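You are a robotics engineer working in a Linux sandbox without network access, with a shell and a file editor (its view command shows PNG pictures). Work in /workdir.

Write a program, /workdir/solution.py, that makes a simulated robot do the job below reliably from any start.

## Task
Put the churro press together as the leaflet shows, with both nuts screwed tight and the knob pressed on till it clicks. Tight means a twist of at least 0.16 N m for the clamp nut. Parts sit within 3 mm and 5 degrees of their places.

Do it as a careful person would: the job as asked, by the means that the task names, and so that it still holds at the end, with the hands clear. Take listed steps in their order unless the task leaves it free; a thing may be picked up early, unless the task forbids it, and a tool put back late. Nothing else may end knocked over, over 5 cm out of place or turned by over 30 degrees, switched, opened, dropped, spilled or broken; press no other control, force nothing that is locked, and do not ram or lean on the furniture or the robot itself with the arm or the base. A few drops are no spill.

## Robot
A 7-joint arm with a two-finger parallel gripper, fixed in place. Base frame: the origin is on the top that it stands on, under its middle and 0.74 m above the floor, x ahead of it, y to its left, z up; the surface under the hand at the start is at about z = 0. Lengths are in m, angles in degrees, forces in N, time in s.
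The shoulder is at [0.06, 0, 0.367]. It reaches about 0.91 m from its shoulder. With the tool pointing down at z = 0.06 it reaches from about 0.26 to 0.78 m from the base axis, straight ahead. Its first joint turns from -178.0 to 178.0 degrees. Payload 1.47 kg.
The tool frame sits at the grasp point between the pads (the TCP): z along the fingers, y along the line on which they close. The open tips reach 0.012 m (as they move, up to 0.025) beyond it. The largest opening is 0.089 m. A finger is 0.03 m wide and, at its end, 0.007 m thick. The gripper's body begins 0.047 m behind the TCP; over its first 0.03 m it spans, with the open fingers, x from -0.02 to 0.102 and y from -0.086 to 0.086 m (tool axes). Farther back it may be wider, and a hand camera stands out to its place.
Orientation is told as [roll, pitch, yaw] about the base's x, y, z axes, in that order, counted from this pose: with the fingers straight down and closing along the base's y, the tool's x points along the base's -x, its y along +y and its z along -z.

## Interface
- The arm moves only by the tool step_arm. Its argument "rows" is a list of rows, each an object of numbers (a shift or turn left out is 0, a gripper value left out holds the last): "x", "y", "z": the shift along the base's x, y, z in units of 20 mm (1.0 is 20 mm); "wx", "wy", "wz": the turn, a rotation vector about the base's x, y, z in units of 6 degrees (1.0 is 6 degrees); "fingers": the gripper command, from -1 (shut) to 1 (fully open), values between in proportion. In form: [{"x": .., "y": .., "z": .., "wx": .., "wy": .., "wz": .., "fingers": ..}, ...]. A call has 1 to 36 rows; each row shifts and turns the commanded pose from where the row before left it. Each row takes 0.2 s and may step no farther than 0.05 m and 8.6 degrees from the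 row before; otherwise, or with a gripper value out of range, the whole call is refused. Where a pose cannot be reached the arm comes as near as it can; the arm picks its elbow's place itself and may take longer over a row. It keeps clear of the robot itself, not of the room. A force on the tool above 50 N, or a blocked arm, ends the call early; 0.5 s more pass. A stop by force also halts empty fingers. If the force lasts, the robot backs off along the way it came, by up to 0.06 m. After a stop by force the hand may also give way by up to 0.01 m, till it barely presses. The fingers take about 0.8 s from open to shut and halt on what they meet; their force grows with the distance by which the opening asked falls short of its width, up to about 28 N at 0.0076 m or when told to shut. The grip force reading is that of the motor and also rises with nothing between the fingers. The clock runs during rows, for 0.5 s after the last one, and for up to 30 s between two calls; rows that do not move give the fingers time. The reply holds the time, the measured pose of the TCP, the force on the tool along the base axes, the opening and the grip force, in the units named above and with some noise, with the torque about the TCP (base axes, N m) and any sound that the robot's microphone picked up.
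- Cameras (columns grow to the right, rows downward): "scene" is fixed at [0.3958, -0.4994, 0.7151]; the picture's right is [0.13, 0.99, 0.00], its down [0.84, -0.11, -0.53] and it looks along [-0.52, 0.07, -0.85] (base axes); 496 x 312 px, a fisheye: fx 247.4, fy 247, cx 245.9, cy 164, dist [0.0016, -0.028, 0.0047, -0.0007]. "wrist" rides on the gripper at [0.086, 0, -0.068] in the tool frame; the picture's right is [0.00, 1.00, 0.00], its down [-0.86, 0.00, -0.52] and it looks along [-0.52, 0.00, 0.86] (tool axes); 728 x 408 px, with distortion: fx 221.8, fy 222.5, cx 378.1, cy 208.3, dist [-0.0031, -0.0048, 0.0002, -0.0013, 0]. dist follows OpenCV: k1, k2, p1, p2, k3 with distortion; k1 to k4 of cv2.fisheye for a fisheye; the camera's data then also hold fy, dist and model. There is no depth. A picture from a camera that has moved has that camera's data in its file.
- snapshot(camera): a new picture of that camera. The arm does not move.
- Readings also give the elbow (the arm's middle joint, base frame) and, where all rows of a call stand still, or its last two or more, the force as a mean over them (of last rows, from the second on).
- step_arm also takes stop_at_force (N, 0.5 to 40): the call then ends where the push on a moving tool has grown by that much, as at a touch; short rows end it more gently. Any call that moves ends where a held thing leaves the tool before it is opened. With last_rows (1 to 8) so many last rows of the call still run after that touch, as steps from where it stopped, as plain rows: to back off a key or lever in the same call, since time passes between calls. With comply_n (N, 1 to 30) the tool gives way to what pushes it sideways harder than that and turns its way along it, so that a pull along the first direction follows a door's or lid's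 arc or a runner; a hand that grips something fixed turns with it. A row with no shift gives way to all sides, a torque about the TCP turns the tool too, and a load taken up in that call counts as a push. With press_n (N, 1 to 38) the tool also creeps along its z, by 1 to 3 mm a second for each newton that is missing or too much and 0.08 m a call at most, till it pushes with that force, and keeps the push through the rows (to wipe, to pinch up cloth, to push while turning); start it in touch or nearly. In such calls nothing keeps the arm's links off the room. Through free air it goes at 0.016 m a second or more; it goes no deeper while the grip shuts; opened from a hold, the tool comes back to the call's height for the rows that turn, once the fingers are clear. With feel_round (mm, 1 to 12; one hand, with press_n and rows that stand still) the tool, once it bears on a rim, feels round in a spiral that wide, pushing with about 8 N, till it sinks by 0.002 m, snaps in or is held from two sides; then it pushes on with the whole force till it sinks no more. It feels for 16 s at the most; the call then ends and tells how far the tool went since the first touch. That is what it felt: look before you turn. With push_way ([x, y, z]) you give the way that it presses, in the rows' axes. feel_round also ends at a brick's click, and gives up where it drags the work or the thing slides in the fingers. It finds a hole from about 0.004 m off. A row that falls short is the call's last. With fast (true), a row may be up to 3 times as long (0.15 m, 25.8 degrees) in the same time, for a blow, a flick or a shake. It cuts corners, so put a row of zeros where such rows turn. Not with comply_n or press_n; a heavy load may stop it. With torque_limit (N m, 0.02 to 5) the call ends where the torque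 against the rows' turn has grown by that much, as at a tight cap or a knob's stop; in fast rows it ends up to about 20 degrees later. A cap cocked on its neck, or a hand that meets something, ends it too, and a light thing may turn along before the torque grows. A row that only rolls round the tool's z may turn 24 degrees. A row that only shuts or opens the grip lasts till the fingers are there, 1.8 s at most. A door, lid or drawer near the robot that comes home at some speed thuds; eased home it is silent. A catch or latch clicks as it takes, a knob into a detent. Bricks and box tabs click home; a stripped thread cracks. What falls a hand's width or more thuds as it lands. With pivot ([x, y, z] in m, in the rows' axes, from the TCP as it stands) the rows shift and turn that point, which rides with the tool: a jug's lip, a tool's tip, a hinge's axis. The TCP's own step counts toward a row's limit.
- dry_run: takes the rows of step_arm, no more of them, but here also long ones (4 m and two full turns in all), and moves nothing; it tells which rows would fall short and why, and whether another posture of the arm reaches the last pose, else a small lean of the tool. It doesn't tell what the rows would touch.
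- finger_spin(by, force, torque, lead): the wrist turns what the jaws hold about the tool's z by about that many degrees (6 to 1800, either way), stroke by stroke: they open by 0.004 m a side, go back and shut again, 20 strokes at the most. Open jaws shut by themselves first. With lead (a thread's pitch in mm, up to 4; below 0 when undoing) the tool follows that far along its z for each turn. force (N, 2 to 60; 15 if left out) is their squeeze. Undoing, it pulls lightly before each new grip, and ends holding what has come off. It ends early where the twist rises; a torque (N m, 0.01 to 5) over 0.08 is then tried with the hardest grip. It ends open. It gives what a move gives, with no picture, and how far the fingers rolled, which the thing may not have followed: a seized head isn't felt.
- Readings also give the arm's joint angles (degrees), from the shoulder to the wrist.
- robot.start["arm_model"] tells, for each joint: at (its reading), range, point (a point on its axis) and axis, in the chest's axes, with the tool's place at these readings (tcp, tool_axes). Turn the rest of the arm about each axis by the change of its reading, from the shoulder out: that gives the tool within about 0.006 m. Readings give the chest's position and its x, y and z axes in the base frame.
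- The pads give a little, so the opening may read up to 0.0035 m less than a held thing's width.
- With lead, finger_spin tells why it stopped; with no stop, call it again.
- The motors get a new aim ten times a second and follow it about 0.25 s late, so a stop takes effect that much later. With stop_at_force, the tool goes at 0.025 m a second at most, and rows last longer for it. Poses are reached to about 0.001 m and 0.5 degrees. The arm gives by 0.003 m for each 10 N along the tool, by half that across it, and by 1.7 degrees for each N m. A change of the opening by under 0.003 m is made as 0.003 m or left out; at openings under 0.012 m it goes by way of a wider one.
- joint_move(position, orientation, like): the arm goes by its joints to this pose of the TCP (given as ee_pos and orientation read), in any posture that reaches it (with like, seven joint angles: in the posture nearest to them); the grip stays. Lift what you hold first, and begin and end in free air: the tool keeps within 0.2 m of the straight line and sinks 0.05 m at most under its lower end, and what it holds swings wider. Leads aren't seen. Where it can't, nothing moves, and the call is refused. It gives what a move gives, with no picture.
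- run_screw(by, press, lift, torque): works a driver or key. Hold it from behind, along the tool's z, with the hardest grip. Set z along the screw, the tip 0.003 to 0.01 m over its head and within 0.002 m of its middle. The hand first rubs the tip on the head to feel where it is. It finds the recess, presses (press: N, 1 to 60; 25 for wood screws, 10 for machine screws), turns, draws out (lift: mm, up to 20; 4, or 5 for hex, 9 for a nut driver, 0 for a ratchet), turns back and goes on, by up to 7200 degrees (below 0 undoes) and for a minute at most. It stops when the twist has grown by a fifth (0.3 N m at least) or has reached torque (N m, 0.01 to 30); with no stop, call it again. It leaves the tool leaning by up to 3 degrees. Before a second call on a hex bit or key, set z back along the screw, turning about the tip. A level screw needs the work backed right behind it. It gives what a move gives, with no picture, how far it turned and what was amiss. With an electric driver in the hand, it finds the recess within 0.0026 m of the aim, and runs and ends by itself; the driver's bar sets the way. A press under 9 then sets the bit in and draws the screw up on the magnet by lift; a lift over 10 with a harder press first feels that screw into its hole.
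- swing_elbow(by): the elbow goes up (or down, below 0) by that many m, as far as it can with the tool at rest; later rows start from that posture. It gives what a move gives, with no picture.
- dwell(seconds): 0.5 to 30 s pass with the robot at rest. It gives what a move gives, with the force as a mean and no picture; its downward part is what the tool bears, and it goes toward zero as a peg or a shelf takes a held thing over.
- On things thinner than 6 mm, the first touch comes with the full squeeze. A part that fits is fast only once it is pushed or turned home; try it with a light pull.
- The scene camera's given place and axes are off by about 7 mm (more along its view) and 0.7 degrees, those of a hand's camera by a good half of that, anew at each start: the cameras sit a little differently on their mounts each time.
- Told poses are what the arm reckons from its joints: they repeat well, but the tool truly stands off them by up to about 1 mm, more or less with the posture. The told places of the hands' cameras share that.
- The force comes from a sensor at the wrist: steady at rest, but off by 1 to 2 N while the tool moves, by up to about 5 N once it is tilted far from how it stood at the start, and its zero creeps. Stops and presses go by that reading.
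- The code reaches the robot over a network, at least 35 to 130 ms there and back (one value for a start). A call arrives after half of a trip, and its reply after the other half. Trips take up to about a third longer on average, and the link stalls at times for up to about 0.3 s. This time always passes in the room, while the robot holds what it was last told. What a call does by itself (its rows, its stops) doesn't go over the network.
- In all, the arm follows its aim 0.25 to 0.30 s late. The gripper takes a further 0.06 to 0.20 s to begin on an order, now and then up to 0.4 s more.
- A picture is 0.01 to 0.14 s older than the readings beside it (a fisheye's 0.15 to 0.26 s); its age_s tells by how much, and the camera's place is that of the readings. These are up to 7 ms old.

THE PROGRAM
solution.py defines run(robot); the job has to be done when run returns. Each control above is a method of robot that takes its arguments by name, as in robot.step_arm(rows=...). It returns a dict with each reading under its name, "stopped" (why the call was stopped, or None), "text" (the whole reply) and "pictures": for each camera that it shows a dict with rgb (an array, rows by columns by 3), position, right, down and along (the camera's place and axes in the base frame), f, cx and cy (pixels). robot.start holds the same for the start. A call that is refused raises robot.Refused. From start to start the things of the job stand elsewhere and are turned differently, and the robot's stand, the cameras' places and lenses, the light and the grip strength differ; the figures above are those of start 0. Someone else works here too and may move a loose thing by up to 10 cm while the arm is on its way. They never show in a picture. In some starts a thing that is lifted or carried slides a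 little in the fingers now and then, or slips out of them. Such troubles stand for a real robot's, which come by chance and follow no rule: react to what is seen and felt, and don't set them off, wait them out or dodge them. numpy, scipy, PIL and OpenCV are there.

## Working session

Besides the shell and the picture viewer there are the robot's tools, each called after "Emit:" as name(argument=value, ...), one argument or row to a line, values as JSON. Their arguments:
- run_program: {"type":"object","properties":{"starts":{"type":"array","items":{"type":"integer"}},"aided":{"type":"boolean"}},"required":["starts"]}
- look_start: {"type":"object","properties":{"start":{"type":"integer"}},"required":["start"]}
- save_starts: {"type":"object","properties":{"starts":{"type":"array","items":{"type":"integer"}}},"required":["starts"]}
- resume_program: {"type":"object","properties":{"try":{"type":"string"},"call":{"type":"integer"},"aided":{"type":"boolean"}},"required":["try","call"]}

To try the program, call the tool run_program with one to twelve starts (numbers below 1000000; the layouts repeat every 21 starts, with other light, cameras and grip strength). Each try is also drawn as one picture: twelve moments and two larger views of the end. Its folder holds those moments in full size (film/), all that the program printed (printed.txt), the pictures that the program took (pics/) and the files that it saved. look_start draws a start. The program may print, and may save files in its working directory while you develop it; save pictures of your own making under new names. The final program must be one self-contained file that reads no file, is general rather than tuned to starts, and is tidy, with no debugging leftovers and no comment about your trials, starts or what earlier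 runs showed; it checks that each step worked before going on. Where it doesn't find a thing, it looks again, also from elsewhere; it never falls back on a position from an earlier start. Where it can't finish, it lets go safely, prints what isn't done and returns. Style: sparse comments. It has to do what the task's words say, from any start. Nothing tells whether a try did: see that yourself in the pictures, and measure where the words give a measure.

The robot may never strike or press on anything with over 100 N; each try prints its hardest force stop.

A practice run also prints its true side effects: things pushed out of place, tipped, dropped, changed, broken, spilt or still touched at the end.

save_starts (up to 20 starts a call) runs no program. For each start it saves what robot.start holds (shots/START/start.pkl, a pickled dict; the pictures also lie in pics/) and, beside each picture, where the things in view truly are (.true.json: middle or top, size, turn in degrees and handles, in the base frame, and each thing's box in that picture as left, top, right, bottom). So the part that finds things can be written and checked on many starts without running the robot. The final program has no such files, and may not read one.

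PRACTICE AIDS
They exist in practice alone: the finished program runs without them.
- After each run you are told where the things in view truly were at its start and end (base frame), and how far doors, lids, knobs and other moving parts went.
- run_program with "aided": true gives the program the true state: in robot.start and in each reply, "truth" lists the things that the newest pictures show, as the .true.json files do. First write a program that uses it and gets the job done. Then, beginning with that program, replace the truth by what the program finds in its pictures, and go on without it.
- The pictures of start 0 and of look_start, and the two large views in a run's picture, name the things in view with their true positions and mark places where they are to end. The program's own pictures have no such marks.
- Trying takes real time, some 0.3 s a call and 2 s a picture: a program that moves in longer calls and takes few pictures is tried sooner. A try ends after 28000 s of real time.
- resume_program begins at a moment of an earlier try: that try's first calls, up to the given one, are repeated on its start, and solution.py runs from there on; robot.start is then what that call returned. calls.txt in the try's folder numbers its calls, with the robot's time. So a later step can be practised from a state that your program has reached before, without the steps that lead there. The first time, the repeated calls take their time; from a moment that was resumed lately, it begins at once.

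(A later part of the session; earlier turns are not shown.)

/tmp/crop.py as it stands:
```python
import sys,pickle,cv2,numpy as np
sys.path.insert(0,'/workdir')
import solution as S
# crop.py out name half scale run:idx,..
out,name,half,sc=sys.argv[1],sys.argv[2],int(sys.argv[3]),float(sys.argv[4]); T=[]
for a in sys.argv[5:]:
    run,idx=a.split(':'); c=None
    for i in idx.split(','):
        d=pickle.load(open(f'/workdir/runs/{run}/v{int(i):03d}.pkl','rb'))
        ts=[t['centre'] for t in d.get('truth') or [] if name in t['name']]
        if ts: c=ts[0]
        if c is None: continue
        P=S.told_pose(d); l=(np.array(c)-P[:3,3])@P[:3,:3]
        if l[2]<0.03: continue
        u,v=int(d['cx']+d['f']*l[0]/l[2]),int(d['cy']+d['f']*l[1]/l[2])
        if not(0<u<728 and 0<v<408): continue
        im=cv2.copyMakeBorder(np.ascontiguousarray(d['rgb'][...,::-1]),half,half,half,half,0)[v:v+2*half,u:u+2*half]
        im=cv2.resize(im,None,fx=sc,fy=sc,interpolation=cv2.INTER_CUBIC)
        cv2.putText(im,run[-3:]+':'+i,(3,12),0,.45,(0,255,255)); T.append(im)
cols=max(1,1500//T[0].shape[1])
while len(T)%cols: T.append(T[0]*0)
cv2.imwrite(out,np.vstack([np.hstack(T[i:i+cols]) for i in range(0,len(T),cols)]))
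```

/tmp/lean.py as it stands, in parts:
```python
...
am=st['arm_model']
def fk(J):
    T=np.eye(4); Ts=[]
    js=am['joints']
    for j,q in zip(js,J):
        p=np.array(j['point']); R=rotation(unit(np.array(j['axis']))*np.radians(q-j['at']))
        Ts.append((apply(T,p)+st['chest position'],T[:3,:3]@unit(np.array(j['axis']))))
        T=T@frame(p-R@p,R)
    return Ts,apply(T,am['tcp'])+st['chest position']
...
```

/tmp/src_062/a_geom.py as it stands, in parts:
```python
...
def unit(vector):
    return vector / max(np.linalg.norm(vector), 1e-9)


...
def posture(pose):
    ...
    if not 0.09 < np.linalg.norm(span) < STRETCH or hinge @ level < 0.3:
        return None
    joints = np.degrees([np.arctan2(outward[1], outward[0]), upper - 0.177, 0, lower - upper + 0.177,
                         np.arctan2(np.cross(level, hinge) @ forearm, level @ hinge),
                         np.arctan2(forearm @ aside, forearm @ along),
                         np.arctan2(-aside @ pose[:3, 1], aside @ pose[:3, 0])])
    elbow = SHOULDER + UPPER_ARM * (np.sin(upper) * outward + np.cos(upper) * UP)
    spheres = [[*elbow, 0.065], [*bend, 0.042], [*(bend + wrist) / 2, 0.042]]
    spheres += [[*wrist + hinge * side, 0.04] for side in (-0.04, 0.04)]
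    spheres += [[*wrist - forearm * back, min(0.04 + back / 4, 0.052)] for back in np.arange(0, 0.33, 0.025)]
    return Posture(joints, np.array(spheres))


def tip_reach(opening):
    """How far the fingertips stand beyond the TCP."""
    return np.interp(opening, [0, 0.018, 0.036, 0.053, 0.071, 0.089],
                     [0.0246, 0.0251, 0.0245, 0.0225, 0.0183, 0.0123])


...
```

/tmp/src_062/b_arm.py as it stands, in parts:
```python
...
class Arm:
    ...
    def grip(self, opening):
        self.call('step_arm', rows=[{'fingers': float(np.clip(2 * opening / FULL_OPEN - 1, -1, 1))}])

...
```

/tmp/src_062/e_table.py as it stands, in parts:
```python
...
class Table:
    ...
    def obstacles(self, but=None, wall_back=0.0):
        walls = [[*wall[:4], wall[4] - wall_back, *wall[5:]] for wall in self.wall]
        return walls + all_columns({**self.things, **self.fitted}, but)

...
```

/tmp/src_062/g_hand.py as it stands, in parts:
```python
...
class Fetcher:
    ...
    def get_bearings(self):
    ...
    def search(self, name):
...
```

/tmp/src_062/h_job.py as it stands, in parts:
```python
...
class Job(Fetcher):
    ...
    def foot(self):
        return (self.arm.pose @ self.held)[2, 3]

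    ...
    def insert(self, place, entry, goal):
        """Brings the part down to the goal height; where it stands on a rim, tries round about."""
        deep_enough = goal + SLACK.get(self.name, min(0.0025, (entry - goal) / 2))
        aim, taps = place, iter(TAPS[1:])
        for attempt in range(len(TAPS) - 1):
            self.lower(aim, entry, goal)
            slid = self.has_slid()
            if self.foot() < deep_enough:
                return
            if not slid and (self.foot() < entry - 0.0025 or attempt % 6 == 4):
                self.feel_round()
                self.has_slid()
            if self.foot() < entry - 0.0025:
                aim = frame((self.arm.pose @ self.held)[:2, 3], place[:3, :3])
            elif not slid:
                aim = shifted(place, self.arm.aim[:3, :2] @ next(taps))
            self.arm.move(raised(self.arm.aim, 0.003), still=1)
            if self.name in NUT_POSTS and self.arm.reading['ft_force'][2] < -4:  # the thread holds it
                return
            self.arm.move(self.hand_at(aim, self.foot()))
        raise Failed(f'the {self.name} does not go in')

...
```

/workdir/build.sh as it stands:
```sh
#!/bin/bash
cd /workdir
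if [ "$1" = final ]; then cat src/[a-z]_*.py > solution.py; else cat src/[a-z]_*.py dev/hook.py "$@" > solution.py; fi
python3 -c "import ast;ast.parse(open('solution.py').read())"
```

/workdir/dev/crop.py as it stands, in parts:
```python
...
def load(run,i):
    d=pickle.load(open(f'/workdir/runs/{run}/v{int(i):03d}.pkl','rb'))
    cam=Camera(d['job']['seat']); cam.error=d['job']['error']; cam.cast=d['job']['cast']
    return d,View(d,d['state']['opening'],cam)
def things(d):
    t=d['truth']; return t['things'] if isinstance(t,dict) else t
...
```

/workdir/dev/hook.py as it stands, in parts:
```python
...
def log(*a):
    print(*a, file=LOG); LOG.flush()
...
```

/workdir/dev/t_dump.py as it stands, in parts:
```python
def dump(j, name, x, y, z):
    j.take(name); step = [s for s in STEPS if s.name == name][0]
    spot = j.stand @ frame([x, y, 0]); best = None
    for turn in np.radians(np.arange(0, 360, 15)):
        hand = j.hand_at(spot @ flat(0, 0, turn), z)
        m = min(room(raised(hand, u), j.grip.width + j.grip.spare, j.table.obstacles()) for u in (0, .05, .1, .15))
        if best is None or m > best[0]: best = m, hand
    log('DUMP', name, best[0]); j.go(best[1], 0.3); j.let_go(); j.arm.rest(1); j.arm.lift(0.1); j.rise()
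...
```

```bash
cd /workdir; python3 - <<'E'
import pickle,glob
st=pickle.load(open(sorted(glob.glob('/workdir/shots/*/start.pkl'))[0],'rb'))
print(st['arm_model'])
E
```

```text
{'at': [-94.57, 10.31, -4.44, 111.78, 1.06, 57.95, 80.52], 'range': [[-175.0, 175.0], [-116.0, 118.0], [-175.0, 175.0], [-3.0, 181.0], [-175.0, 175.0], [-95.0, 178.0], [-175.0, 175.0]], 'point': [[0.06, 0.0, 0.0], [0.06, 0.0, 0.0], [0.0558, -0.0523, 0.2883], [0.0477, -0.1033, 0.2789], [-0.0054, -0.4304, 0.1628], [-0.0054, -0.4304, 0.1628], [-0.0178, -0.5054, 0.0658]], 'axis': [[0.0, 0.0, 1.0], [0.9968, -0.0798, 0.0], [-0.0143, -0.1784, 0.9839], [0.9877, -0.1554, -0.0139], [-0.139, -0.836, -0.5308], [0.9863, -0.1651, 0.0018], [0.0018, -0.0001, -1.0]], 'slides': [False, False, False, False, False, False, False], 'tcp': [-0.0176, -0.5054, -0.084], 'tool_axes': [[-1.0, 0.0004, -0.0018], [0.0004, 1.0, -0.0001], [0.0018, -0.0001, -1.0]]}
```

```bash
cd /workdir; python3 - <<'E'
s=open('/tmp/lean.py').read()
s=s.replace("js=am['joints']","js=[dict(point=p,axis=a,at=t) for p,a,t in zip(am['point'],am['axis'],am['at'])]").replace("unit(np.array(j['axis']))","unit(np.array(j['axis'],float))")
open('/tmp/lean.py','w').write(s)
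E
python3 /tmp/lean.py
```

```text
048_start254 the forearm leant on something, up to 9 N [-4, 48, 4, 99, -5, 33, 3] (np.float64(0.047), 'first nut', 'along', np.float64(-0.074), 'rad', np.float64(0.032), 'fore', np.float64(0.024))
056_start304 the forearm leant on something, up to 54 N [-11, 23, -1, 155, 1, 2, -13] (np.float64(0.041), 'stand', 'along', np.float64(-0.065), 'rad', np.float64(0.033), 'fore', np.float64(0.032))
056_start304 the forearm leant on something, up to 52 N [-14, 22, 1, 155, -2, 2, -10] (np.float64(0.042), 'stand', 'along', np.float64(-0.061), 'rad', np.float64(0.036), 'fore', np.float64(0.036))
056_start304 the forearm leant on something, up to 54 N [-15, 22, 1, 155, -7, 2, -7] (np.float64(0.04), 'stand', 'along', np.float64(-0.057), 'rad', np.float64(0.036), 'fore', np.float64(0.036))
056_start304 the forearm leant on something, up to 52 N [-12, 24, 0, 154, -10, 0, -2] (np.float64(0.039), 'stand', 'along', np.float64(-0.065), 'rad', np.float64(0.03), 'fore', np.float64(0.029))
056_start305 the wrist leant on something, up to 53 N [43, 28, 5, 136, -9, 15, -3] (np.float64(0.049), 'stand', 'along', np.float64(0.031), 'rad', np.float64(0.049), 'fore', np.float64(0.049))
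056_start305 the wrist leant on something, up to 33 N [52, 27, -2, 137, 3, 15, -13] (np.float64(0.052), 'stand', 'along', np.float64(0.019), 'rad', np.float64(0.052), 'fore', np.float64(0.052))
056_start305 the wrist leant on something, up to 44 N [52, 27, -2, 137, 3, 15, -12] (np.float64(0.052), 'stand', 'along', np.float64(0.019), 'rad', np.float64(0.052), 'fore', np.float64(0.052))
056_start310 the wrist leant on something, up to 56 N [-67, 28, 5, 133, -9, 18, 21] (np.float64(0.06), 'stand', 'along', np.float64(0.009), 'rad', np.float64(0.06), 'fore', np.float64(0.06))
057_start321 the wrist leant on something, up to 38 N [32, 21, 2, 151, -2, 7, -38] (np.float64(0.048), 'stand', 'along', np.float64(-0.008), 'rad', np.float64(0.048), 'fore', np.float64(0.048))
057_start321 the forearm leant on something, up to 80 N [-34, -49, 74, 134, 50, 73, 176] (np.float64(0.26), 'plunger', 'along', np.float64(-0.072), 'rad', np.float64(0.258), 'fore', np.float64(0.126))
057_start322 the wrist leant on something, up to 13 N [0, 25, 19, 144, -113, 29, 151] (np.float64(0.041), 'stand', 'along', np.float64(0.048), 'rad', np.float64(0.041), 'fore', np.float64(0.04))
063_start422 the forearm leant on something, up to 11 N [-4, 48, 4, 99, -5, 33, 3] (np.float64(0.047), 'first nut', 'along', np.float64(-0.074), 'rad', np.float64(0.033), 'fore', np.float64(0.025))
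```

```bash
cd /workdir; python3 - <<'E'
p='src/a_geom.py'; s=open(p).read()
s=s.replace("    spheres += [[*wrist + hinge * side, 0.04] for side in (-0.04, 0.04)]\n","    spheres += [[*wrist - 0.046 * hinge, 0.044], [*wrist + 0.04 * hinge, 0.04]]\n")
open(p,'w').write(s)
p='src/h_job.py'; s=open(p).read()
s=s.replace("""            if self.foot() < deep_enough:
                return
""","""            tips = self.arm.pose[2, 3] - tip_reach(self.arm.opening)  # they land first if the part has slid up
            if self.foot() < deep_enough or tips < deep_enough < self.foot() < entry - 0.01:
                return
""")
open(p,'w').write(s)
E
cat > /tmp/cmp.py <<'E'
import sys,glob,pickle,re,os,numpy as np
def mod(d):
    g={}; exec(''.join(open(f).read() for f in sorted(glob.glob(d+'/[a-z]_*.py'))),g); return g
A,B=mod('/tmp/src_062'),mod('/workdir/src')
seen={}
for run in sorted(glob.glob('/workdir/runs/0[45]*_start*'),reverse=True):
    lay=int(run.split('start')[1])%21
    if lay in seen or not os.path.exists(run+'/log.txt'): continue
    txt=open(run+'/log.txt').read()
    m=re.search(r'< get_bearings.*?picture v(\d+)',txt,re.S)
    if not m: continue
    d=pickle.load(open(f'{run}/v{m[1]}.pkl','rb'))
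    if len(d['job']['table']['things'])<14: continue
    seen[lay]=d['job']['table']
pickle.dump(seen,open('/tmp/layouts.pkl','wb'))
print(sorted(seen))
for lay in sorted(seen):
    out=[]
    for g in (A,B):
        tb=g['Table'](); tb.__dict__.update({k:(dict(v) if isinstance(v,dict) else v) for k,v in seen[lay].items()}); res={}
        for st in g['STEPS']:
            if st.name in tb.things:
                pose=tb.things[st.name]; obs=tb.obstacles(but=st.name)
                gs=g['grasps'](st.name,pose,obs)
                res[st.name]=(gs[0].direct,round(g['room'](gs[0].hand,gs[0].grip.width+gs[0].grip.spare,obs)*1e3,1),round(np.degrees(np.arccos(-gs[0].hand[2,2])))) if gs else None
                del tb.things[st.name]
            tb.fitted[st.name]=tb.things['stand']@g['frame']([g['NUT_POSTS'].get(st.name,0),0,st.seat])
        out.append(res)
    for n in out[0]:
        a,b=out[0][n],out[1][n]
        if a is None or b is None or (a!=b and min(a[1],b[1])<10) or b[1]<2: print(lay,n,a,b)
E
time python3 /tmp/cmp.py
```

```text
[0, 1, 2, 3, 4, 5, 6, 7, 8, 9, 10, 11, 12, 13, 14, 15, 16, 17, 18, 19, 20]
2 collar (True, np.float64(0.8), 0) (False, np.float64(19.0), 10)
12 nozzle (True, np.float64(9.4), 0) (True, np.float64(2.8), 0)
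15 pan (True, np.float64(10.2), 0) (True, np.float64(1.5), 0)
15 plate (False, np.float64(1.8), 20) (False, np.float64(1.8), 20)
real	6m22.017s
user	6m20.685s
sys	0m0.037s
```

```bash
cd /workdir; ./build.sh; awk 'length>124' src/*.py; cat > dev/anom.py <<'E'
import sys,glob,re,os
for log in sorted(glob.glob(f'/workdir/runs/{sys.argv[1]}_*/log.txt')):
    part=None; C={}
    def add(k): C.setdefault(part,{}).setdefault(k,0); C[part][k]+=1
    for l in open(log):
        if l.startswith('> fit_part'): part=l[11:].strip()
        for k,pat in dict(lower='> lower',feel='> feel_round',drag='> drag',setdown='> set_down',search='> search',follow='> follow_stand',hovNone='< hover_over None',miss='< close_on False',verF='< verify False',regrip='> regrip',isdown='> is_down').items():
            if l.startswith(pat): add(k)
        for k,pat in dict(LEANT='leant on',slip='left the tool',REFUSED='REFUSED',BUG='BUG',WAY='  WAY None',stop50='stops so far').items():
            if pat in l and (k!='stop50' or 'stop ' in l and 'FORCE' not in l): add(k)
    out=[]
    for p,c in C.items():
        if c.get('lower',0)<=(3 if p=='bar' else 2): c.pop('lower',None)
        if c: out.append(f"{p}:"+','.join(f'{k}{v}' for k,v in c.items()))
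    print(os.path.dirname(log)[-8:],' | '.join(out))
E
python3 dev/anom.py 058
```

```text
start323 None:REFUSED2 | plunger:setdown1 | first nut:setdown1,lower4 | second nut:setdown1,lower4 | knob:setdown1
start324 pan:slip1,search1 | plunger:setdown1 | bar:setdown1 | first nut:setdown1 | collar:setdown1
start325 plate:setdown1 | bar:feel1
start326 holder:setdown1 | bar:feel1
start327 holder:setdown1 | ring:setdown1 | bar:setdown1 | first nut:setdown1
start328 plate:setdown1 | ring:setdown1,slip1,search1 | bar:setdown1 | second nut:setdown1,miss1,hovNone1,lower3 | knob:setdown4,slip2,search3,hovNone2,regrip1
start329 bar:feel1 | first nut:lower4
start330 plate:setdown1
start331 pan:miss1,hovNone1 | plate:slip1,search1,setdown1 | plunger:setdown1 | bar:feel1
start332 plate:slip1,search1 | plunger:setdown1 | collar:setdown1
start333 plate:setdown1,slip1,search1,lower3 | holder:slip1,search1 | plunger:setdown1 | bar:feel1 | first nut:lower3 | second nut:setdown1,lower3
start334 None:REFUSED2 | pan:lower3 | plate:setdown1,hovNone1,feel1 | bar:feel1 | first nut:setdown1,lower3 | second nut:lower3 | collar:setdown1
```

Emit:
run_program(
  starts=[431,432,433,434,435,436,437,438,439,440,443,464],
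  aided=true,
)

```text
start 431: the program ran to its end; ended at 1155 s after 509 calls; force stops 0; side effects: none; picture: runs/064_start431/film.png
truly, at the start (base frame, m): press stand middle [0.289, 0.213, 0.122], turned -81.0 degrees; drip pan middle [0.432, 0.234, 0.009], turned -2.0 degrees; bridge plate middle [0.098, 0.463, 0.006], turned -113.0 degrees; nozzle holder middle [0.306, 0.69, 0.022], turned 26.0 degrees; star nozzle middle [0.323, 0.436, 0.019], turned 97.0 degrees; seal ring middle [0.33, 0.519, 0.004], turned -126.0 degrees; dough barrel middle [0.504, 0.039, 0.055], turned 69.0 degrees; dough plunger middle [0.462, 0.145, 0.076], turned -100.0 degrees; guide bar middle [0.253, -0.129, 0.007], turned 97.0 degrees; stop collar middle [0.458, -0.034, 0.006], turned 13.0 degrees; clamp nut middle [0.446, 0.341, 0.008], turned 76.0 degrees; clamp nut middle [0.378, -0.215, 0.008], turned 120.0 degrees; palm knob middle [0.384, 0.048, 0.017], turned 169.0 degrees; churro press leaflet middle [0.592, 0.44, 0.133], turned -90.0 degrees; nozzle rest middle [0.405, 0.44, 0.016], turned 90.0 degrees
truly, at the end (base frame, m): press stand middle [0.288, 0.213, 0.122], turned -81.0 degrees; drip pan middle [0.288, 0.212, 0.024], turned 99.0 degrees; bridge plate middle [0.288, 0.212, 0.081], turned -81.0 degrees; nozzle holder middle [0.288, 0.212, 0.095], turned 0.0 degrees; dough barrel middle [0.288, 0.212, 0.163], turned 108.0 degrees; guide bar middle [0.288, 0.214, 0.225], turned -81.0 degrees; stop collar middle [0.288, 0.213, 0.238], turned 62.0 degrees; clamp nut middle [0.301, 0.136, 0.24], turned 40.0 degrees; clamp nut middle [0.276, 0.29, 0.24], turned -72.0 degrees; palm knob middle [0.288, 0.213, 0.265], turned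 -157.0 degrees
Setback with the bar: the part slipped out of the fingers.
The churro press is put together.

start 432: the program ran to its end; ended at 1371 s after 594 calls; force stops 0; side effects: none; picture: runs/064_start432/film.png
truly, at the start (base frame, m): press stand middle [0.445, 0.091, 0.122], turned -141.0 degrees; drip pan middle [0.662, 0.397, 0.009], turned -11.0 degrees; bridge plate middle [0.498, 0.406, 0.006], turned -135.0 degrees; nozzle holder middle [0.779, 0.306, 0.022], turned -153.0 degrees; star nozzle middle [0.553, 0.243, 0.019], turned 87.0 degrees; seal ring middle [0.738, 0.229, 0.004], turned -55.0 degrees; dough barrel middle [0.386, -0.108, 0.055], turned 1.0 degrees; dough plunger middle [0.237, 0.163, 0.076], turned -179.0 degrees; guide bar middle [0.155, -0.144, 0.007], turned 36.0 degrees; stop collar middle [0.2, -0.233, 0.006], turned 150.0 degrees; clamp nut middle [0.57, 0.051, 0.008], turned -150.0 degrees; clamp nut middle [0.312, -0.058, 0.008], turned 57.0 degrees; palm knob middle [0.491, -0.088, 0.017], turned -41.0 degrees
truly, at the end (base frame, m): press stand middle [0.445, 0.091, 0.122], turned -141.0 degrees; drip pan middle [0.446, 0.091, 0.024], turned 39.0 degrees; bridge plate middle [0.445, 0.092, 0.081], turned -141.0 degrees; nozzle holder middle [0.446, 0.091, 0.095], turned -160.0 degrees; dough barrel middle [0.446, 0.092, 0.163], turned 30.0 degrees; guide bar middle [0.445, 0.092, 0.225], turned 39.0 degrees; stop collar middle [0.446, 0.091, 0.238], turned -136.0 degrees; clamp nut middle [0.384, 0.042, 0.24], turned 19.0 degrees; clamp nut middle [0.506, 0.139, 0.24], turned 145.0 degrees; palm knob middle [0.446, 0.091, 0.265], turned -17.0 degrees
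The churro press is put together.

start 433: the program ran to its end; ended at 1357 s after 622 calls; force stops 0; side effects: none; picture: runs/064_start433/film.png
truly, at the start (base frame, m): press stand middle [0.47, -0.129, 0.122], turned -33.0 degrees; drip pan middle [0.318, 0.011, 0.009], turned -41.0 degrees; bridge plate middle [0.2, -0.128, 0.006], turned 141.0 degrees; nozzle holder middle [0.295, 0.142, 0.022], turned 126.0 degrees; star nozzle middle [0.586, -0.024, 0.019], turned -123.0 degrees; seal ring middle [0.177, 0.147, 0.004], turned 92.0 degrees; dough barrel middle [0.714, -0.035, 0.055], turned -73.0 degrees; dough plunger middle [0.72, -0.239, 0.076], turned 70.0 degrees; guide bar middle [0.688, -0.371, 0.007], turned 151.0 degrees; stop collar middle [0.516, -0.339, 0.006], turned -9.0 degrees; clamp nut middle [0.46, 0.063, 0.008], turned 91.0 degrees; clamp nut middle [0.63, -0.108, 0.008], turned 135.0 degrees; palm knob middle [0.802, -0.337, 0.017], turned 20.0 degrees; churro press leaflet middle [0.548, 0.222, 0.133], turned -44.0 degrees; nozzle rest middle [0.4, 0.103, 0.016], turned 135.0 degrees
truly, at the end (base frame, m): press stand middle [0.47, -0.129, 0.122], turned -33.0 degrees; drip pan middle [0.472, -0.129, 0.024], turned -33.0 degrees; bridge plate middle [0.471, -0.129, 0.081], turned 147.0 degrees; nozzle holder middle [0.471, -0.128, 0.095], turned 97.0 degrees; dough barrel middle [0.471, -0.128, 0.163], turned -86.0 degrees; guide bar middle [0.471, -0.129, 0.225], turned 147.0 degrees; stop collar middle [0.472, -0.128, 0.238], turned 14.0 degrees; clamp nut middle [0.535, -0.172, 0.24], turned 154.0 degrees; clamp nut middle [0.404, -0.087, 0.24], turned -154.0 degrees; palm knob middle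 [0.471, -0.128, 0.265], turned 72.0 degrees
The churro press is put together.

start 434: the program ran to its end; ended at 1108 s after 464 calls; force stops 0; side effects: none; picture: runs/064_start434/film.png
truly, at the start (base frame, m): press stand middle [0.268, -0.135, 0.122], turned -97.0 degrees; drip pan middle [0.335, 0.065, 0.009], turned 96.0 degrees; bridge plate middle [0.199, 0.141, 0.006], turned -90.0 degrees; nozzle holder middle [0.295, 0.172, 0.022], turned -78.0 degrees; star nozzle middle [0.199, 0.288, 0.019], turned -138.0 degrees; seal ring middle [0.333, 0.271, 0.004], turned -47.0 degrees; dough barrel middle [0.189, -0.402, 0.055], turned 49.0 degrees; dough plunger middle [0.278, -0.434, 0.076], turned -180.0 degrees; guide bar middle [0.067, -0.336, 0.007], turned -71.0 degrees; stop collar middle [0.439, -0.144, 0.006], turned -85.0 degrees; clamp nut middle [0.315, 0.368, 0.008], turned -167.0 degrees; clamp nut middle [0.369, -0.297, 0.008], turned -32.0 degrees; palm knob middle [0.436, -0.369, 0.017], turned -125.0 degrees
truly, at the end (base frame, m): press stand middle [0.267, -0.135, 0.122], turned -97.0 degrees; drip pan middle [0.268, -0.135, 0.024], turned -97.0 degrees; bridge plate middle [0.268, -0.135, 0.081], turned 83.0 degrees; nozzle holder middle [0.267, -0.134, 0.095], turned -155.0 degrees; dough barrel middle [0.267, -0.134, 0.163], turned 87.0 degrees; guide bar middle [0.268, -0.134, 0.225], turned -97.0 degrees; stop collar middle [0.268, -0.134, 0.238], turned -99.0 degrees; clamp nut middle [0.277, -0.057, 0.24], turned 157.0 degrees; clamp nut middle [0.258, -0.212, 0.24], turned 41.0 degrees; palm knob middle [0.267, -0.134, 0.265], turned -112.0 degrees
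The churro press is put together.

start 435: the program ran to its end; ended at 1319 s after 554 calls; force stops 0; side effects: none; picture: runs/064_start435/film.png
truly, at the start (base frame, m): press stand middle [0.222, -0.116, 0.122], turned -105.0 degrees; drip pan middle [0.269, 0.072, 0.009], turned -90.0 degrees; bridge plate middle [0.166, 0.156, 0.006], turned -98.0 degrees; nozzle holder middle [0.388, 0.171, 0.022], turned 1.0 degrees; star nozzle middle [0.439, -0.191, 0.019], turned -157.0 degrees; seal ring middle [0.344, 0.334, 0.004], turned -100.0 degrees; dough barrel middle [0.431, -0.322, 0.055], turned -157.0 degrees; dough plunger middle [0.235, -0.571, 0.076], turned 127.0 degrees; guide bar middle [0.162, -0.357, 0.007], turned -105.0 degrees; stop collar middle [0.355, -0.45, 0.006], turned -6.0 degrees; clamp nut middle [0.273, 0.295, 0.008], turned -117.0 degrees; clamp nut middle [0.096, -0.227, 0.008], turned -171.0 degrees; palm knob middle [0.298, -0.322, 0.017], turned 136.0 degrees; churro press leaflet middle [0.542, 0.09, 0.133], turned -90.0 degrees; nozzle rest middle [0.355, 0.09, 0.016], turned 90.0 degrees
truly, at the end (base frame, m): press stand middle [0.222, -0.116, 0.122], turned -105.0 degrees; drip pan middle [0.222, -0.115, 0.024], turned -104.0 degrees; bridge plate middle [0.222, -0.115, 0.081], turned 75.0 degrees; nozzle holder middle [0.221, -0.116, 0.095], turned 166.0 degrees; dough barrel middle [0.221, -0.115, 0.163], turned -106.0 degrees; guide bar middle [0.221, -0.115, 0.225], turned -105.0 degrees; stop collar middle [0.222, -0.115, 0.238], turned -23.0 degrees; clamp nut middle [0.241, -0.041, 0.24], turned 159.0 degrees; clamp nut middle [0.202, -0.192, 0.24], turned -47.0 degrees; palm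 knob middle [0.222, -0.115, 0.265], turned 172.0 degrees
Setback with the collar: the part slipped out of the fingers.
The churro press is put together.

start 436: the program ran to its end; ended at 1172 s after 518 calls; force stops 0; side effects: none; picture: runs/064_start436/film.png
truly, at the start (base frame, m): press stand middle [0.321, -0.305, 0.122], turned -156.0 degrees; drip pan middle [0.318, -0.129, 0.009], turned 144.0 degrees; bridge plate middle [0.188, -0.041, 0.006], turned -111.0 degrees; nozzle holder middle [0.31, 0.077, 0.022], turned -169.0 degrees; star nozzle middle [0.323, -0.022, 0.019], turned -20.0 degrees; seal ring middle [0.399, 0.093, 0.004], turned -40.0 degrees; dough barrel middle [0.513, -0.357, 0.055], turned -176.0 degrees; dough plunger middle [0.501, -0.568, 0.076], turned 59.0 degrees; guide bar middle [0.042, -0.342, 0.007], turned 33.0 degrees; stop collar middle [0.445, -0.457, 0.006], turned 112.0 degrees; clamp nut middle [0.245, 0.209, 0.008], turned -94.0 degrees; clamp nut middle [0.347, -0.483, 0.008], turned 61.0 degrees; palm knob middle [0.279, -0.474, 0.017], turned 105.0 degrees; nozzle rest middle [0.405, -0.06, 0.016], turned 90.0 degrees; churro press leaflet middle [0.572, 0.008, 0.133], turned -91.0 degrees
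truly, at the end (base frame, m): press stand middle [0.321, -0.305, 0.122], turned -156.0 degrees; drip pan middle [0.322, -0.306, 0.024], turned -156.0 degrees; bridge plate middle [0.321, -0.306, 0.081], turned -156.0 degrees; nozzle holder middle [0.323, -0.306, 0.095], turned 138.0 degrees; dough barrel middle [0.322, -0.305, 0.163], turned -178.0 degrees; dough plunger middle [0.321, -0.306, 0.184], turned 61.0 degrees; guide bar middle [0.322, -0.305, 0.225], turned -156.0 degrees; stop collar middle [0.321, -0.306, 0.238], turned 110.0 degrees; clamp nut middle [0.393, -0.274, 0.24], turned -106.0 degrees; clamp nut middle [0.25, -0.336, 0.24], turned 105.0 degrees; palm knob middle [0.321, -0.306, 0.265], turned 118.0 degrees
The churro press is put together.

start 437: the program ran to its end; ended at 1100 s after 507 calls; force stops 0; side effects: none; picture: runs/064_start437/film.png
truly, at the start (base frame, m): press stand middle [0.504, -0.14, 0.122], turned 134.0 degrees; drip pan middle [0.343, -0.034, 0.009], turned -20.0 degrees; bridge plate middle [0.31, -0.154, 0.006], turned -48.0 degrees; nozzle holder middle [0.354, 0.119, 0.022], turned -119.0 degrees; star nozzle middle [0.662, -0.043, 0.019], turned -125.0 degrees; seal ring middle [0.419, 0.173, 0.004], turned 140.0 degrees; dough barrel middle [0.634, -0.287, 0.055], turned 150.0 degrees; dough plunger middle [0.806, -0.033, 0.076], turned -1.0 degrees; guide bar middle [0.56, -0.492, 0.007], turned 112.0 degrees; stop collar middle [0.703, -0.325, 0.006], turned 92.0 degrees; clamp nut middle [0.257, 0.087, 0.008], turned 109.0 degrees; clamp nut middle [0.567, -0.339, 0.008], turned 107.0 degrees; palm knob middle [0.585, -0.009, 0.017], turned 116.0 degrees; nozzle rest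 middle [0.47, 0.103, 0.016], turned 135.0 degrees
truly, at the end (base frame, m): press stand middle [0.504, -0.14, 0.122], turned 134.0 degrees; drip pan middle [0.505, -0.139, 0.024], turned -46.0 degrees; bridge plate middle [0.504, -0.138, 0.081], turned -46.0 degrees; nozzle holder middle [0.505, -0.139, 0.095], turned -155.0 degrees; dough barrel middle [0.505, -0.139, 0.163], turned 161.0 degrees; guide bar middle [0.504, -0.139, 0.225], turned 134.0 degrees; clamp nut middle [0.45, -0.084, 0.24], turned 129.0 degrees; clamp nut middle [0.558, -0.196, 0.24], turned -168.0 degrees; palm knob middle [0.504, -0.138, 0.265], turned 100.0 degrees
The churro press is put together.

start 438: the program ran to its end; ended at 1166 s after 513 calls; force stops 0; side effects: none; picture: runs/064_start438/film.png
truly, at the start (base frame, m): press stand middle [0.539, -0.092, 0.122], turned 49.0 degrees; drip pan middle [0.298, 0.221, 0.009], turned 131.0 degrees; bridge plate middle [0.21, 0.042, 0.006], turned -32.0 degrees; nozzle holder middle [0.26, 0.336, 0.022], turned -102.0 degrees; star nozzle middle [0.38, -0.037, 0.019], turned -143.0 degrees; seal ring middle [0.371, 0.084, 0.004], turned -174.0 degrees; dough barrel middle [0.69, -0.186, 0.055], turned -31.0 degrees; dough plunger middle [0.832, -0.073, 0.076], turned 17.0 degrees; guide bar middle [0.57, -0.312, 0.007], turned 32.0 degrees; stop collar middle [0.745, -0.048, 0.006], turned 168.0 degrees; clamp nut middle [0.079, 0.261, 0.008], turned 172.0 degrees; clamp nut middle [0.426, -0.285, 0.008], turned 140.0 degrees; palm knob middle [0.629, -0.4, 0.017], turned 147.0 degrees; nozzle rest middle [0.4, 0.173, 0.016], turned 135.0 degrees
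truly, at the end (base frame, m): press stand middle [0.539, -0.092, 0.122], turned 49.0 degrees; drip pan middle [0.539, -0.092, 0.024], turned 49.0 degrees; bridge plate middle [0.539, -0.093, 0.081], turned -130.0 degrees; nozzle holder middle [0.539, -0.092, 0.095], turned -177.0 degrees; dough barrel middle [0.538, -0.092, 0.163], turned -26.0 degrees; dough plunger middle [0.538, -0.093, 0.184], turned 11.0 degrees; guide bar middle [0.539, -0.092, 0.225], turned 49.0 degrees; stop collar middle [0.538, -0.093, 0.238], turned 162.0 degrees; clamp nut middle [0.488, -0.152, 0.24], turned 35.0 degrees; clamp nut middle [0.59, -0.033, 0.24], turned -111.0 degrees; palm knob middle [0.538, -0.093, 0.265], turned 172.0 degrees
The churro press is put together.

start 439: the program ran to its end; ended at 1221 s after 537 calls; force stops 0; side effects: none; picture: runs/064_start439/film.png
truly, at the start (base frame, m): press stand middle [0.341, -0.35, 0.122], turned -151.0 degrees; drip pan middle [0.334, -0.13, 0.009], turned -77.0 degrees; bridge plate middle [0.181, -0.105, 0.006], turned -97.0 degrees; nozzle holder middle [0.39, 0.127, 0.022], turned 176.0 degrees; star nozzle middle [0.431, -0.176, 0.023], turned -56.0 degrees; seal ring middle [0.437, -0.082, 0.004], turned -146.0 degrees; dough barrel middle [0.31, -0.508, 0.055], turned 101.0 degrees; dough plunger middle [0.148, -0.485, 0.076], turned 53.0 degrees; guide bar middle [0.133, -0.654, 0.007], turned 10.0 degrees; stop collar middle [0.372, -0.753, 0.006], turned 163.0 degrees; clamp nut middle [0.357, -0.007, 0.008], turned 3.0 degrees; clamp nut middle [0.459, -0.712, 0.008], turned 163.0 degrees; palm knob middle [0.232, -0.55, 0.017], turned -152.0 degrees; nozzle rest middle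 [0.431, -0.176, 0.016], turned 124.0 degrees
truly, at the end (base frame, m): press stand middle [0.341, -0.35, 0.122], turned -151.0 degrees; drip pan middle [0.342, -0.349, 0.024], turned 29.0 degrees; bridge plate middle [0.341, -0.349, 0.081], turned -151.0 degrees; nozzle holder middle [0.342, -0.35, 0.095], turned 130.0 degrees; dough barrel middle [0.342, -0.351, 0.163], turned 130.0 degrees; dough plunger middle [0.341, -0.35, 0.184], turned 82.0 degrees; guide bar middle [0.342, -0.349, 0.225], turned -151.0 degrees; stop collar middle [0.341, -0.35, 0.238], turned -143.0 degrees; clamp nut middle [0.409, -0.312, 0.24], turned 38.0 degrees; clamp nut middle [0.273, -0.387, 0.24], turned -38.0 degrees; palm knob middle [0.341, -0.35, 0.265], turned -128.0 degrees; nozzle rest middle [0.431, -0.176, 0.016], turned 124.0 degrees
The churro press is put together.

start 440: the program ran to its end; ended at 1164 s after 501 calls; force stops 0; side effects: none; picture: runs/064_start440/film.png
truly, at the start (base frame, m): press stand middle [0.289, -0.179, 0.122], turned -86.0 degrees; drip pan middle [0.305, 0.025, 0.009], turned -66.0 degrees; bridge plate middle [0.173, 0.049, 0.006], turned -105.0 degrees; nozzle holder middle [0.171, 0.262, 0.022], turned 21.0 degrees; star nozzle middle [0.322, 0.17, 0.019], turned 127.0 degrees; seal ring middle [0.397, 0.261, 0.004], turned -83.0 degrees; dough barrel middle [0.447, -0.061, 0.055], turned 172.0 degrees; dough plunger middle [0.41, -0.206, 0.076], turned -163.0 degrees; guide bar middle [0.187, -0.518, 0.007], turned -81.0 degrees; stop collar middle [0.264, -0.385, 0.006], turned 46.0 degrees; clamp nut middle [0.409, 0.184, 0.008], turned 167.0 degrees; clamp nut middle [0.127, -0.258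, 0.008], turned -3.0 degrees; palm knob middle [0.04, -0.293, 0.017], turned 15.0 degrees; churro press leaflet middle [0.597, 0.083, 0.133], turned -90.0 degrees; nozzle rest middle [0.405, 0.04, 0.016], turned 90.0 degrees
truly, at the end (base frame, m): press stand middle [0.289, -0.179, 0.122], turned -86.0 degrees; drip pan middle [0.289, -0.179, 0.024], turned -86.0 degrees; bridge plate middle [0.288, -0.179, 0.081], turned -86.0 degrees; nozzle holder middle [0.288, -0.179, 0.095], turned -84.0 degrees; dough barrel middle [0.288, -0.178, 0.163], turned 170.0 degrees; guide bar middle [0.289, -0.179, 0.225], turned -86.0 degrees; stop collar middle [0.289, -0.179, 0.238], turned 68.0 degrees; clamp nut middle [0.284, -0.101, 0.24], turned 176.0 degrees; clamp nut middle [0.294, -0.257, 0.24], turned 96.0 degrees; palm knob middle [0.289, -0.179, 0.265], turned 69.0 degrees
The churro press is put together.

start 443: the program ran to its end; ended at 1130 s after 487 calls; force stops 0; side effects: none; picture: runs/064_start443/film.png
truly, at the start (base frame, m): press stand middle [0.503, -0.044, 0.122], turned 138.0 degrees; drip pan middle [0.349, 0.115, 0.009], turned -53.0 degrees; bridge plate middle [0.232, -0.012, 0.006], turned -25.0 degrees; nozzle holder middle [0.189, 0.271, 0.022], turned -158.0 degrees; star nozzle middle [0.226, 0.353, 0.019], turned 34.0 degrees; seal ring middle [0.295, 0.227, 0.004], turned 31.0 degrees; dough barrel middle [0.578, -0.257, 0.055], turned 85.0 degrees; dough plunger middle [0.676, -0.152, 0.076], turned -47.0 degrees; guide bar middle [0.619, -0.345, 0.007], turned 55.0 degrees; stop collar middle [0.638, -0.001, 0.006], turned -109.0 degrees; clamp nut middle [0.315, 0.318, 0.008], turned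 2.0 degrees; clamp nut middle [0.343, -0.237, 0.008], turned 35.0 degrees; palm knob middle [0.82, -0.299, 0.017], turned 112.0 degrees; churro press leaflet middle [0.537, 0.296, 0.133], turned -46.0 degrees; nozzle rest middle [0.4, 0.173, 0.016], turned 135.0 degrees
truly, at the end (base frame, m): press stand middle [0.503, -0.044, 0.122], turned 138.0 degrees; drip pan middle [0.504, -0.045, 0.024], turned -42.0 degrees; bridge plate middle [0.503, -0.045, 0.081], turned -42.0 degrees; nozzle holder middle [0.503, -0.044, 0.095], turned 129.0 degrees; dough barrel middle [0.503, -0.045, 0.163], turned 108.0 degrees; guide bar middle [0.503, -0.044, 0.225], turned -42.0 degrees; stop collar middle [0.503, -0.045, 0.238], turned -115.0 degrees; clamp nut middle [0.56, -0.097, 0.24], turned -138.0 degrees; clamp nut middle [0.445, 0.008, 0.24], turned 152.0 degrees; palm knob middle [0.503, -0.046, 0.265], turned 170.0 degrees
The churro press is put together.

start 464: the program ran to its end; ended at 1176 s after 521 calls; force stops 0; side effects: none; picture: runs/064_start464/film.png
truly, at the start (base frame, m): press stand middle [0.503, -0.044, 0.122], turned 138.0 degrees; drip pan middle [0.349, 0.115, 0.009], turned -53.0 degrees; bridge plate middle [0.232, -0.012, 0.006], turned -25.0 degrees; nozzle holder middle [0.189, 0.271, 0.022], turned -158.0 degrees; star nozzle middle [0.226, 0.353, 0.019], turned 34.0 degrees; seal ring middle [0.295, 0.227, 0.004], turned 31.0 degrees; dough barrel middle [0.578, -0.257, 0.055], turned 85.0 degrees; dough plunger middle [0.676, -0.152, 0.076], turned -47.0 degrees; guide bar middle [0.619, -0.345, 0.007], turned 55.0 degrees; stop collar middle [0.638, -0.001, 0.006], turned -109.0 degrees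; clamp nut middle [0.315, 0.318, 0.008], turned 2.0 degrees; clamp nut middle [0.343, -0.237, 0.008], turned 35.0 degrees; palm knob middle [0.82, -0.299, 0.017], turned 112.0 degrees; nozzle rest middle [0.4, 0.173, 0.016], turned 135.0 degrees
truly, at the end (base frame, m): press stand middle [0.503, -0.044, 0.122], turned 138.0 degrees; drip pan middle [0.503, -0.045, 0.024], turned -42.0 degrees; bridge plate middle [0.504, -0.044, 0.081], turned -42.0 degrees; nozzle holder middle [0.503, -0.043, 0.095], turned 129.0 degrees; dough barrel middle [0.503, -0.043, 0.163], turned 108.0 degrees; guide bar middle [0.503, -0.044, 0.225], turned -42.0 degrees; stop collar middle [0.503, -0.044, 0.238], turned -116.0 degrees; clamp nut middle [0.445, 0.008, 0.24], turned -125.0 degrees; clamp nut middle [0.56, -0.097, 0.24], turned 136.0 degrees; palm knob middle [0.503, -0.043, 0.265], turned 165.0 degrees
The churro press is put together.
```

```bash
cd /workdir; python3 dev/anom.py 064; grep -h "REFUSED" runs/058*/log.txt runs/064*/log.txt | cut -c1-250
cat > dev/endq.py <<'E'
import sys,glob,pickle,os,numpy as np,re
Z={'drip pan':.024,'bridge plate':.081,'nozzle holder':.095,'star nozzle':.082,'seal ring':.104,'dough barrel':.163,'dough plunger':.184,'guide bar':.225,'stop collar':.238,'palm knob':.265}
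for run in sorted(glob.glob(f'/workdir/runs/{sys.argv[1]}_*')):
    last={}
    for f in sorted(glob.glob(run+'/v*.pkl'))[-75:]:
        for t in pickle.load(open(f,'rb'))['truth'] or []: last[t['name']]=t
    c=np.array(last['press stand']['centre'][:2]); out=[]
    for n,z in Z.items():
        t=last.get(n)
        out.append('%s %.1f/%d/%d'%(n.split()[-1],np.linalg.norm(t['centre'][:2]-c)*1e3,round((t['centre'][2]-z)*1e3),t['tilt']) if t else n+'?')
    tq=[re.findall(r'twist[^\]]*',l) for l in open(run+'/log.txt') if 'rose to the torque' in l]
    print(run[-3:],' '.join(out),len(tq))
E
python3 dev/endq.py 064; grep -h "rose to the torque" runs/064_start431/log.txt | sed 's/.*J \[[^]]*\]//' | cut -c1-400
```

```text
start431 None:REFUSED1 | plate:feel1 | holder:setdown1 | bar:slip1,search1
start432 pan:miss1,hovNone1,setdown1,lower3 | holder:setdown1 | ring:setdown1 | bar:setdown1,feel1 | first nut:setdown1,lower4 | second nut:lower6,feel1
start433 None:REFUSED1 | pan:lower3 | plate:setdown1,lower7,feel2 | ring:setdown1 | bar:setdown1,feel1 | first nut:lower3 | second nut:setdown1,lower3 | knob:setdown2,hovNone1
start434 first nut:lower4
start435 None:REFUSED1 | plate:setdown1 | collar:slip1,search1
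start436 plate:setdown1,feel1 | holder:lower3 | plunger:setdown1 | first nut:lower5
start437 pan:lower4 | plunger:setdown1 | bar:lower4,feel1 | second nut:lower6,feel1 | collar:setdown1
start438 plate:setdown1,lower4,feel3 | plunger:setdown1 | first nut:setdown1 | second nut:lower3
start439 plate:setdown1,hovNone1 | first nut:setdown1,lower3 | second nut:lower3 | collar:setdown1
start440 plate:setdown1 | first nut:REFUSED1 | collar:setdown1
start443 None:REFUSED1 | plate:setdown1 | collar:setdown1 | knob:setdown1
start464 plate:setdown1,feel1 | first nut:lower5,feel1 | collar:setdown1 | knob:setdown1
   REFUSED joint_move it found no way there; nothing moved
   REFUSED joint_move it found no way there; nothing moved
   REFUSED joint_move it found no way there; nothing moved
   REFUSED joint_move it found no way there; nothing moved
   REFUSED joint_move it found no way there; nothing moved
   REFUSED joint_move it found no way there; nothing moved
   REFUSED joint_move it found no way there; nothing moved
   REFUSED joint_move it found no way there; nothing moved
   REFUSED joint_move it found no way there; nothing moved
431 pan 1.0/0/0 plate 1.0/0/0 holder 1.0/0/0 nozzle 1.0/0/0 ring 1.4/0/0 barrel 1.0/0/0 plunger 0.0/0/0 bar 1.0/0/0 collar 0.0/0/0 knob 0.0/0/0 4
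432 pan 1.0/0/0 plate 1.0/0/0 holder 1.0/0/0 nozzle 0.0/0/0 ring 1.0/0/0 barrel 1.4/0/0 plunger 1.0/0/0 bar 1.0/0/0 collar 1.0/0/0 knob 1.0/0/0 4
433 pan 2.0/0/0 plate 1.0/0/0 holder 1.4/0/0 nozzle 1.4/0/0 ring 1.4/0/0 barrel 1.4/0/0 plunger 1.4/0/0 bar 1.0/0/0 collar 2.2/0/0 knob 1.4/0/0 4
434 pan 1.0/0/0 plate 1.0/0/0 holder 1.0/0/0 nozzle 1.4/0/0 ring 2.0/0/0 barrel 1.0/0/0 plunger 1.0/0/0 bar 1.4/0/0 collar 1.4/0/0 knob 1.0/0/0 4
435 pan 1.0/0/0 plate 1.0/0/0 holder 1.0/0/0 nozzle 2.0/0/0 ring 2.0/0/0 barrel 1.4/0/0 plunger 1.0/0/0 bar 1.4/0/0 collar 1.0/0/0 knob 1.0/0/0 4
436 pan 1.4/0/0 plate 1.0/0/0 holder 2.2/0/0 nozzle 2.2/0/0 ring 1.4/0/0 barrel 1.0/0/0 plunger 1.0/0/0 bar 1.0/0/0 collar 1.0/0/0 knob 1.0/0/0 4
437 pan 1.4/0/0 plate 2.0/0/0 holder 1.4/0/0 nozzle 1.0/0/0 ring 1.0/0/0 barrel 1.4/0/0 plunger 2.0/0/0 bar 1.0/0/0 collar 1.0/0/0 knob 2.0/0/0 4
438 pan 0.0/0/0 plate 1.0/0/0 holder 0.0/0/0 nozzle 1.0/0/0 ring 0.0/0/0 barrel 1.0/0/0 plunger 1.4/0/0 bar 0.0/0/0 collar 1.4/0/0 knob 1.4/0/0 4
439 pan 1.4/0/0 plate 1.0/0/0 holder 1.0/0/0 nozzle 0.0/0/0 ring 0.0/0/0 barrel 1.4/0/0 plunger 0.0/0/0 bar 1.4/0/0 collar 0.0/0/0 knob 0.0/0/0 4
440 pan 0.0/0/0 plate 1.0/0/0 holder 1.0/0/0 nozzle 1.0/0/0 ring 1.0/0/0 barrel 1.4/0/0 plunger 0.0/0/0 bar 0.0/0/0 collar 0.0/0/0 knob 0.0/0/0 4
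443 pan 1.4/0/0 plate 1.0/0/0 holder 0.0/0/0 nozzle 1.0/0/0 ring 0.0/0/0 barrel 1.0/0/0 plunger 2.0/0/0 bar 0.0/0/0 collar 1.0/0/0 knob 2.0/0/0 4
464 pan 1.0/0/0 plate 1.0/0/0 holder 1.0/0/0 nozzle 0.0/0/0 ring 1.0/0/0 barrel 1.0/0/0 plunger 1.0/0/0 bar 0.0/0/0 collar 0.0/0/0 knob 1.0/0/0 4
 ['fingers rolled: 348.0', 'strokes: 4', 'stopped: the twist at the wrist rose to the torque asked for']
 ['fingers rolled: 1.0', 'strokes: 2', 'stopped: the twist at the wrist rose to the torque asked for']
 ['fingers rolled: 351.0', 'strokes: 4', 'stopped: the twist at the wrist rose to the torque asked for']
 ['fingers rolled: 1.0', 'strokes: 2', 'stopped: the twist at the wrist rose to the torque asked for']
```

```bash
cd /workdir; ./build.sh final; cp solution.py /tmp/final_065.py; cp -r src /tmp/src_065; grep -n "pickle\|truth\|log(" solution.py | grep -v np.log; grep -n "#" solution.py | grep -v "# -----" | cut -c1-170
```

```text
477:        'green': (-0.35, -0.42), 'red': (0.7, -0.14), 'yellow': (0.2, -0.92)}  # log(R/G), log(B/G)
14:DOWN = np.diag([1.0, -1.0, -1.0])  # fingers down, camera towards +x
245:    turning = (0.32 if abs(a[0] - b[0]) > 0.3 else 0, inside)  # the elbow strays in tight turns
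353:# Each has its origin under its middle and x along its length.
477:        'green': (-0.35, -0.42), 'red': (0.7, -0.14), 'yellow': (0.2, -0.92)}  # log(R/G), log(B/G)
574:        maps['dim'] = maps['dark'] | maps['wood'] & (light < -0.5)  # a dark flank mirrors the table
817:IN_REST, ON_STAND = 0.004, 0.011  # how high the nozzle hangs in its rest, and a part lies on or against the stand
818:SURE, THIN_RIMS = 0.42, {'barrel': 0.2, 'rest': 0.12}  # the least scores of a match
935:        # The leaflet leans at one side of the table, with the wall behind it.
985:        if len(shape(name).tilts) > 1 and (score < SURE or name == 'plunger'):  # its disc shows however it lies
1050:        if not upright(pose) or self.askew(name) or abs(closing[2]) > 0.15:  # slanted pads tip it
1058:Grip = namedtuple('Grip', 'at facing width tip spare fits')  # fits: good for putting the part in
1245:                    jerky = max(0, 25 - abs(posture(hand).joints[5])) / 3 + 12 * wrung(hand)  # with the wrist straight
1562:            if alike and 0.5 < abs(turn) < 1.1:  # a small part's turn reads differently from different sides
1664:Step = namedtuple('Step', 'name entry seat into')  # heights of the part's foot, and what it goes into or onto
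1672:DROPPED_IN = ('nozzle', 'ring')  # the fingers have no room in the holder
1675:SLACK = {'plunger': 0.02, 'knob': 0.005}  # how far short of its goal a part counts as in
1705:                cramp = max(0, 0.225 - gap(hand, frame(SHOULDER))) / 0.003  # the elbow is at its stop there
1740:            tips = self.arm.pose[2, 3] - tip_reach(self.arm.opening)  # they land first if the part has slid up
1751:            if self.name in NUT_POSTS and self.arm.reading['ft_force'][2] < -4:  # the thread holds it
1815:            arm.brushed, arm.holding = True, arm.grips(shape(self.name).height)  # it may have tipped over in the fingers
1864:        if step.name in DROPPED_IN:  # their edges are hard to tell from the holder's
```

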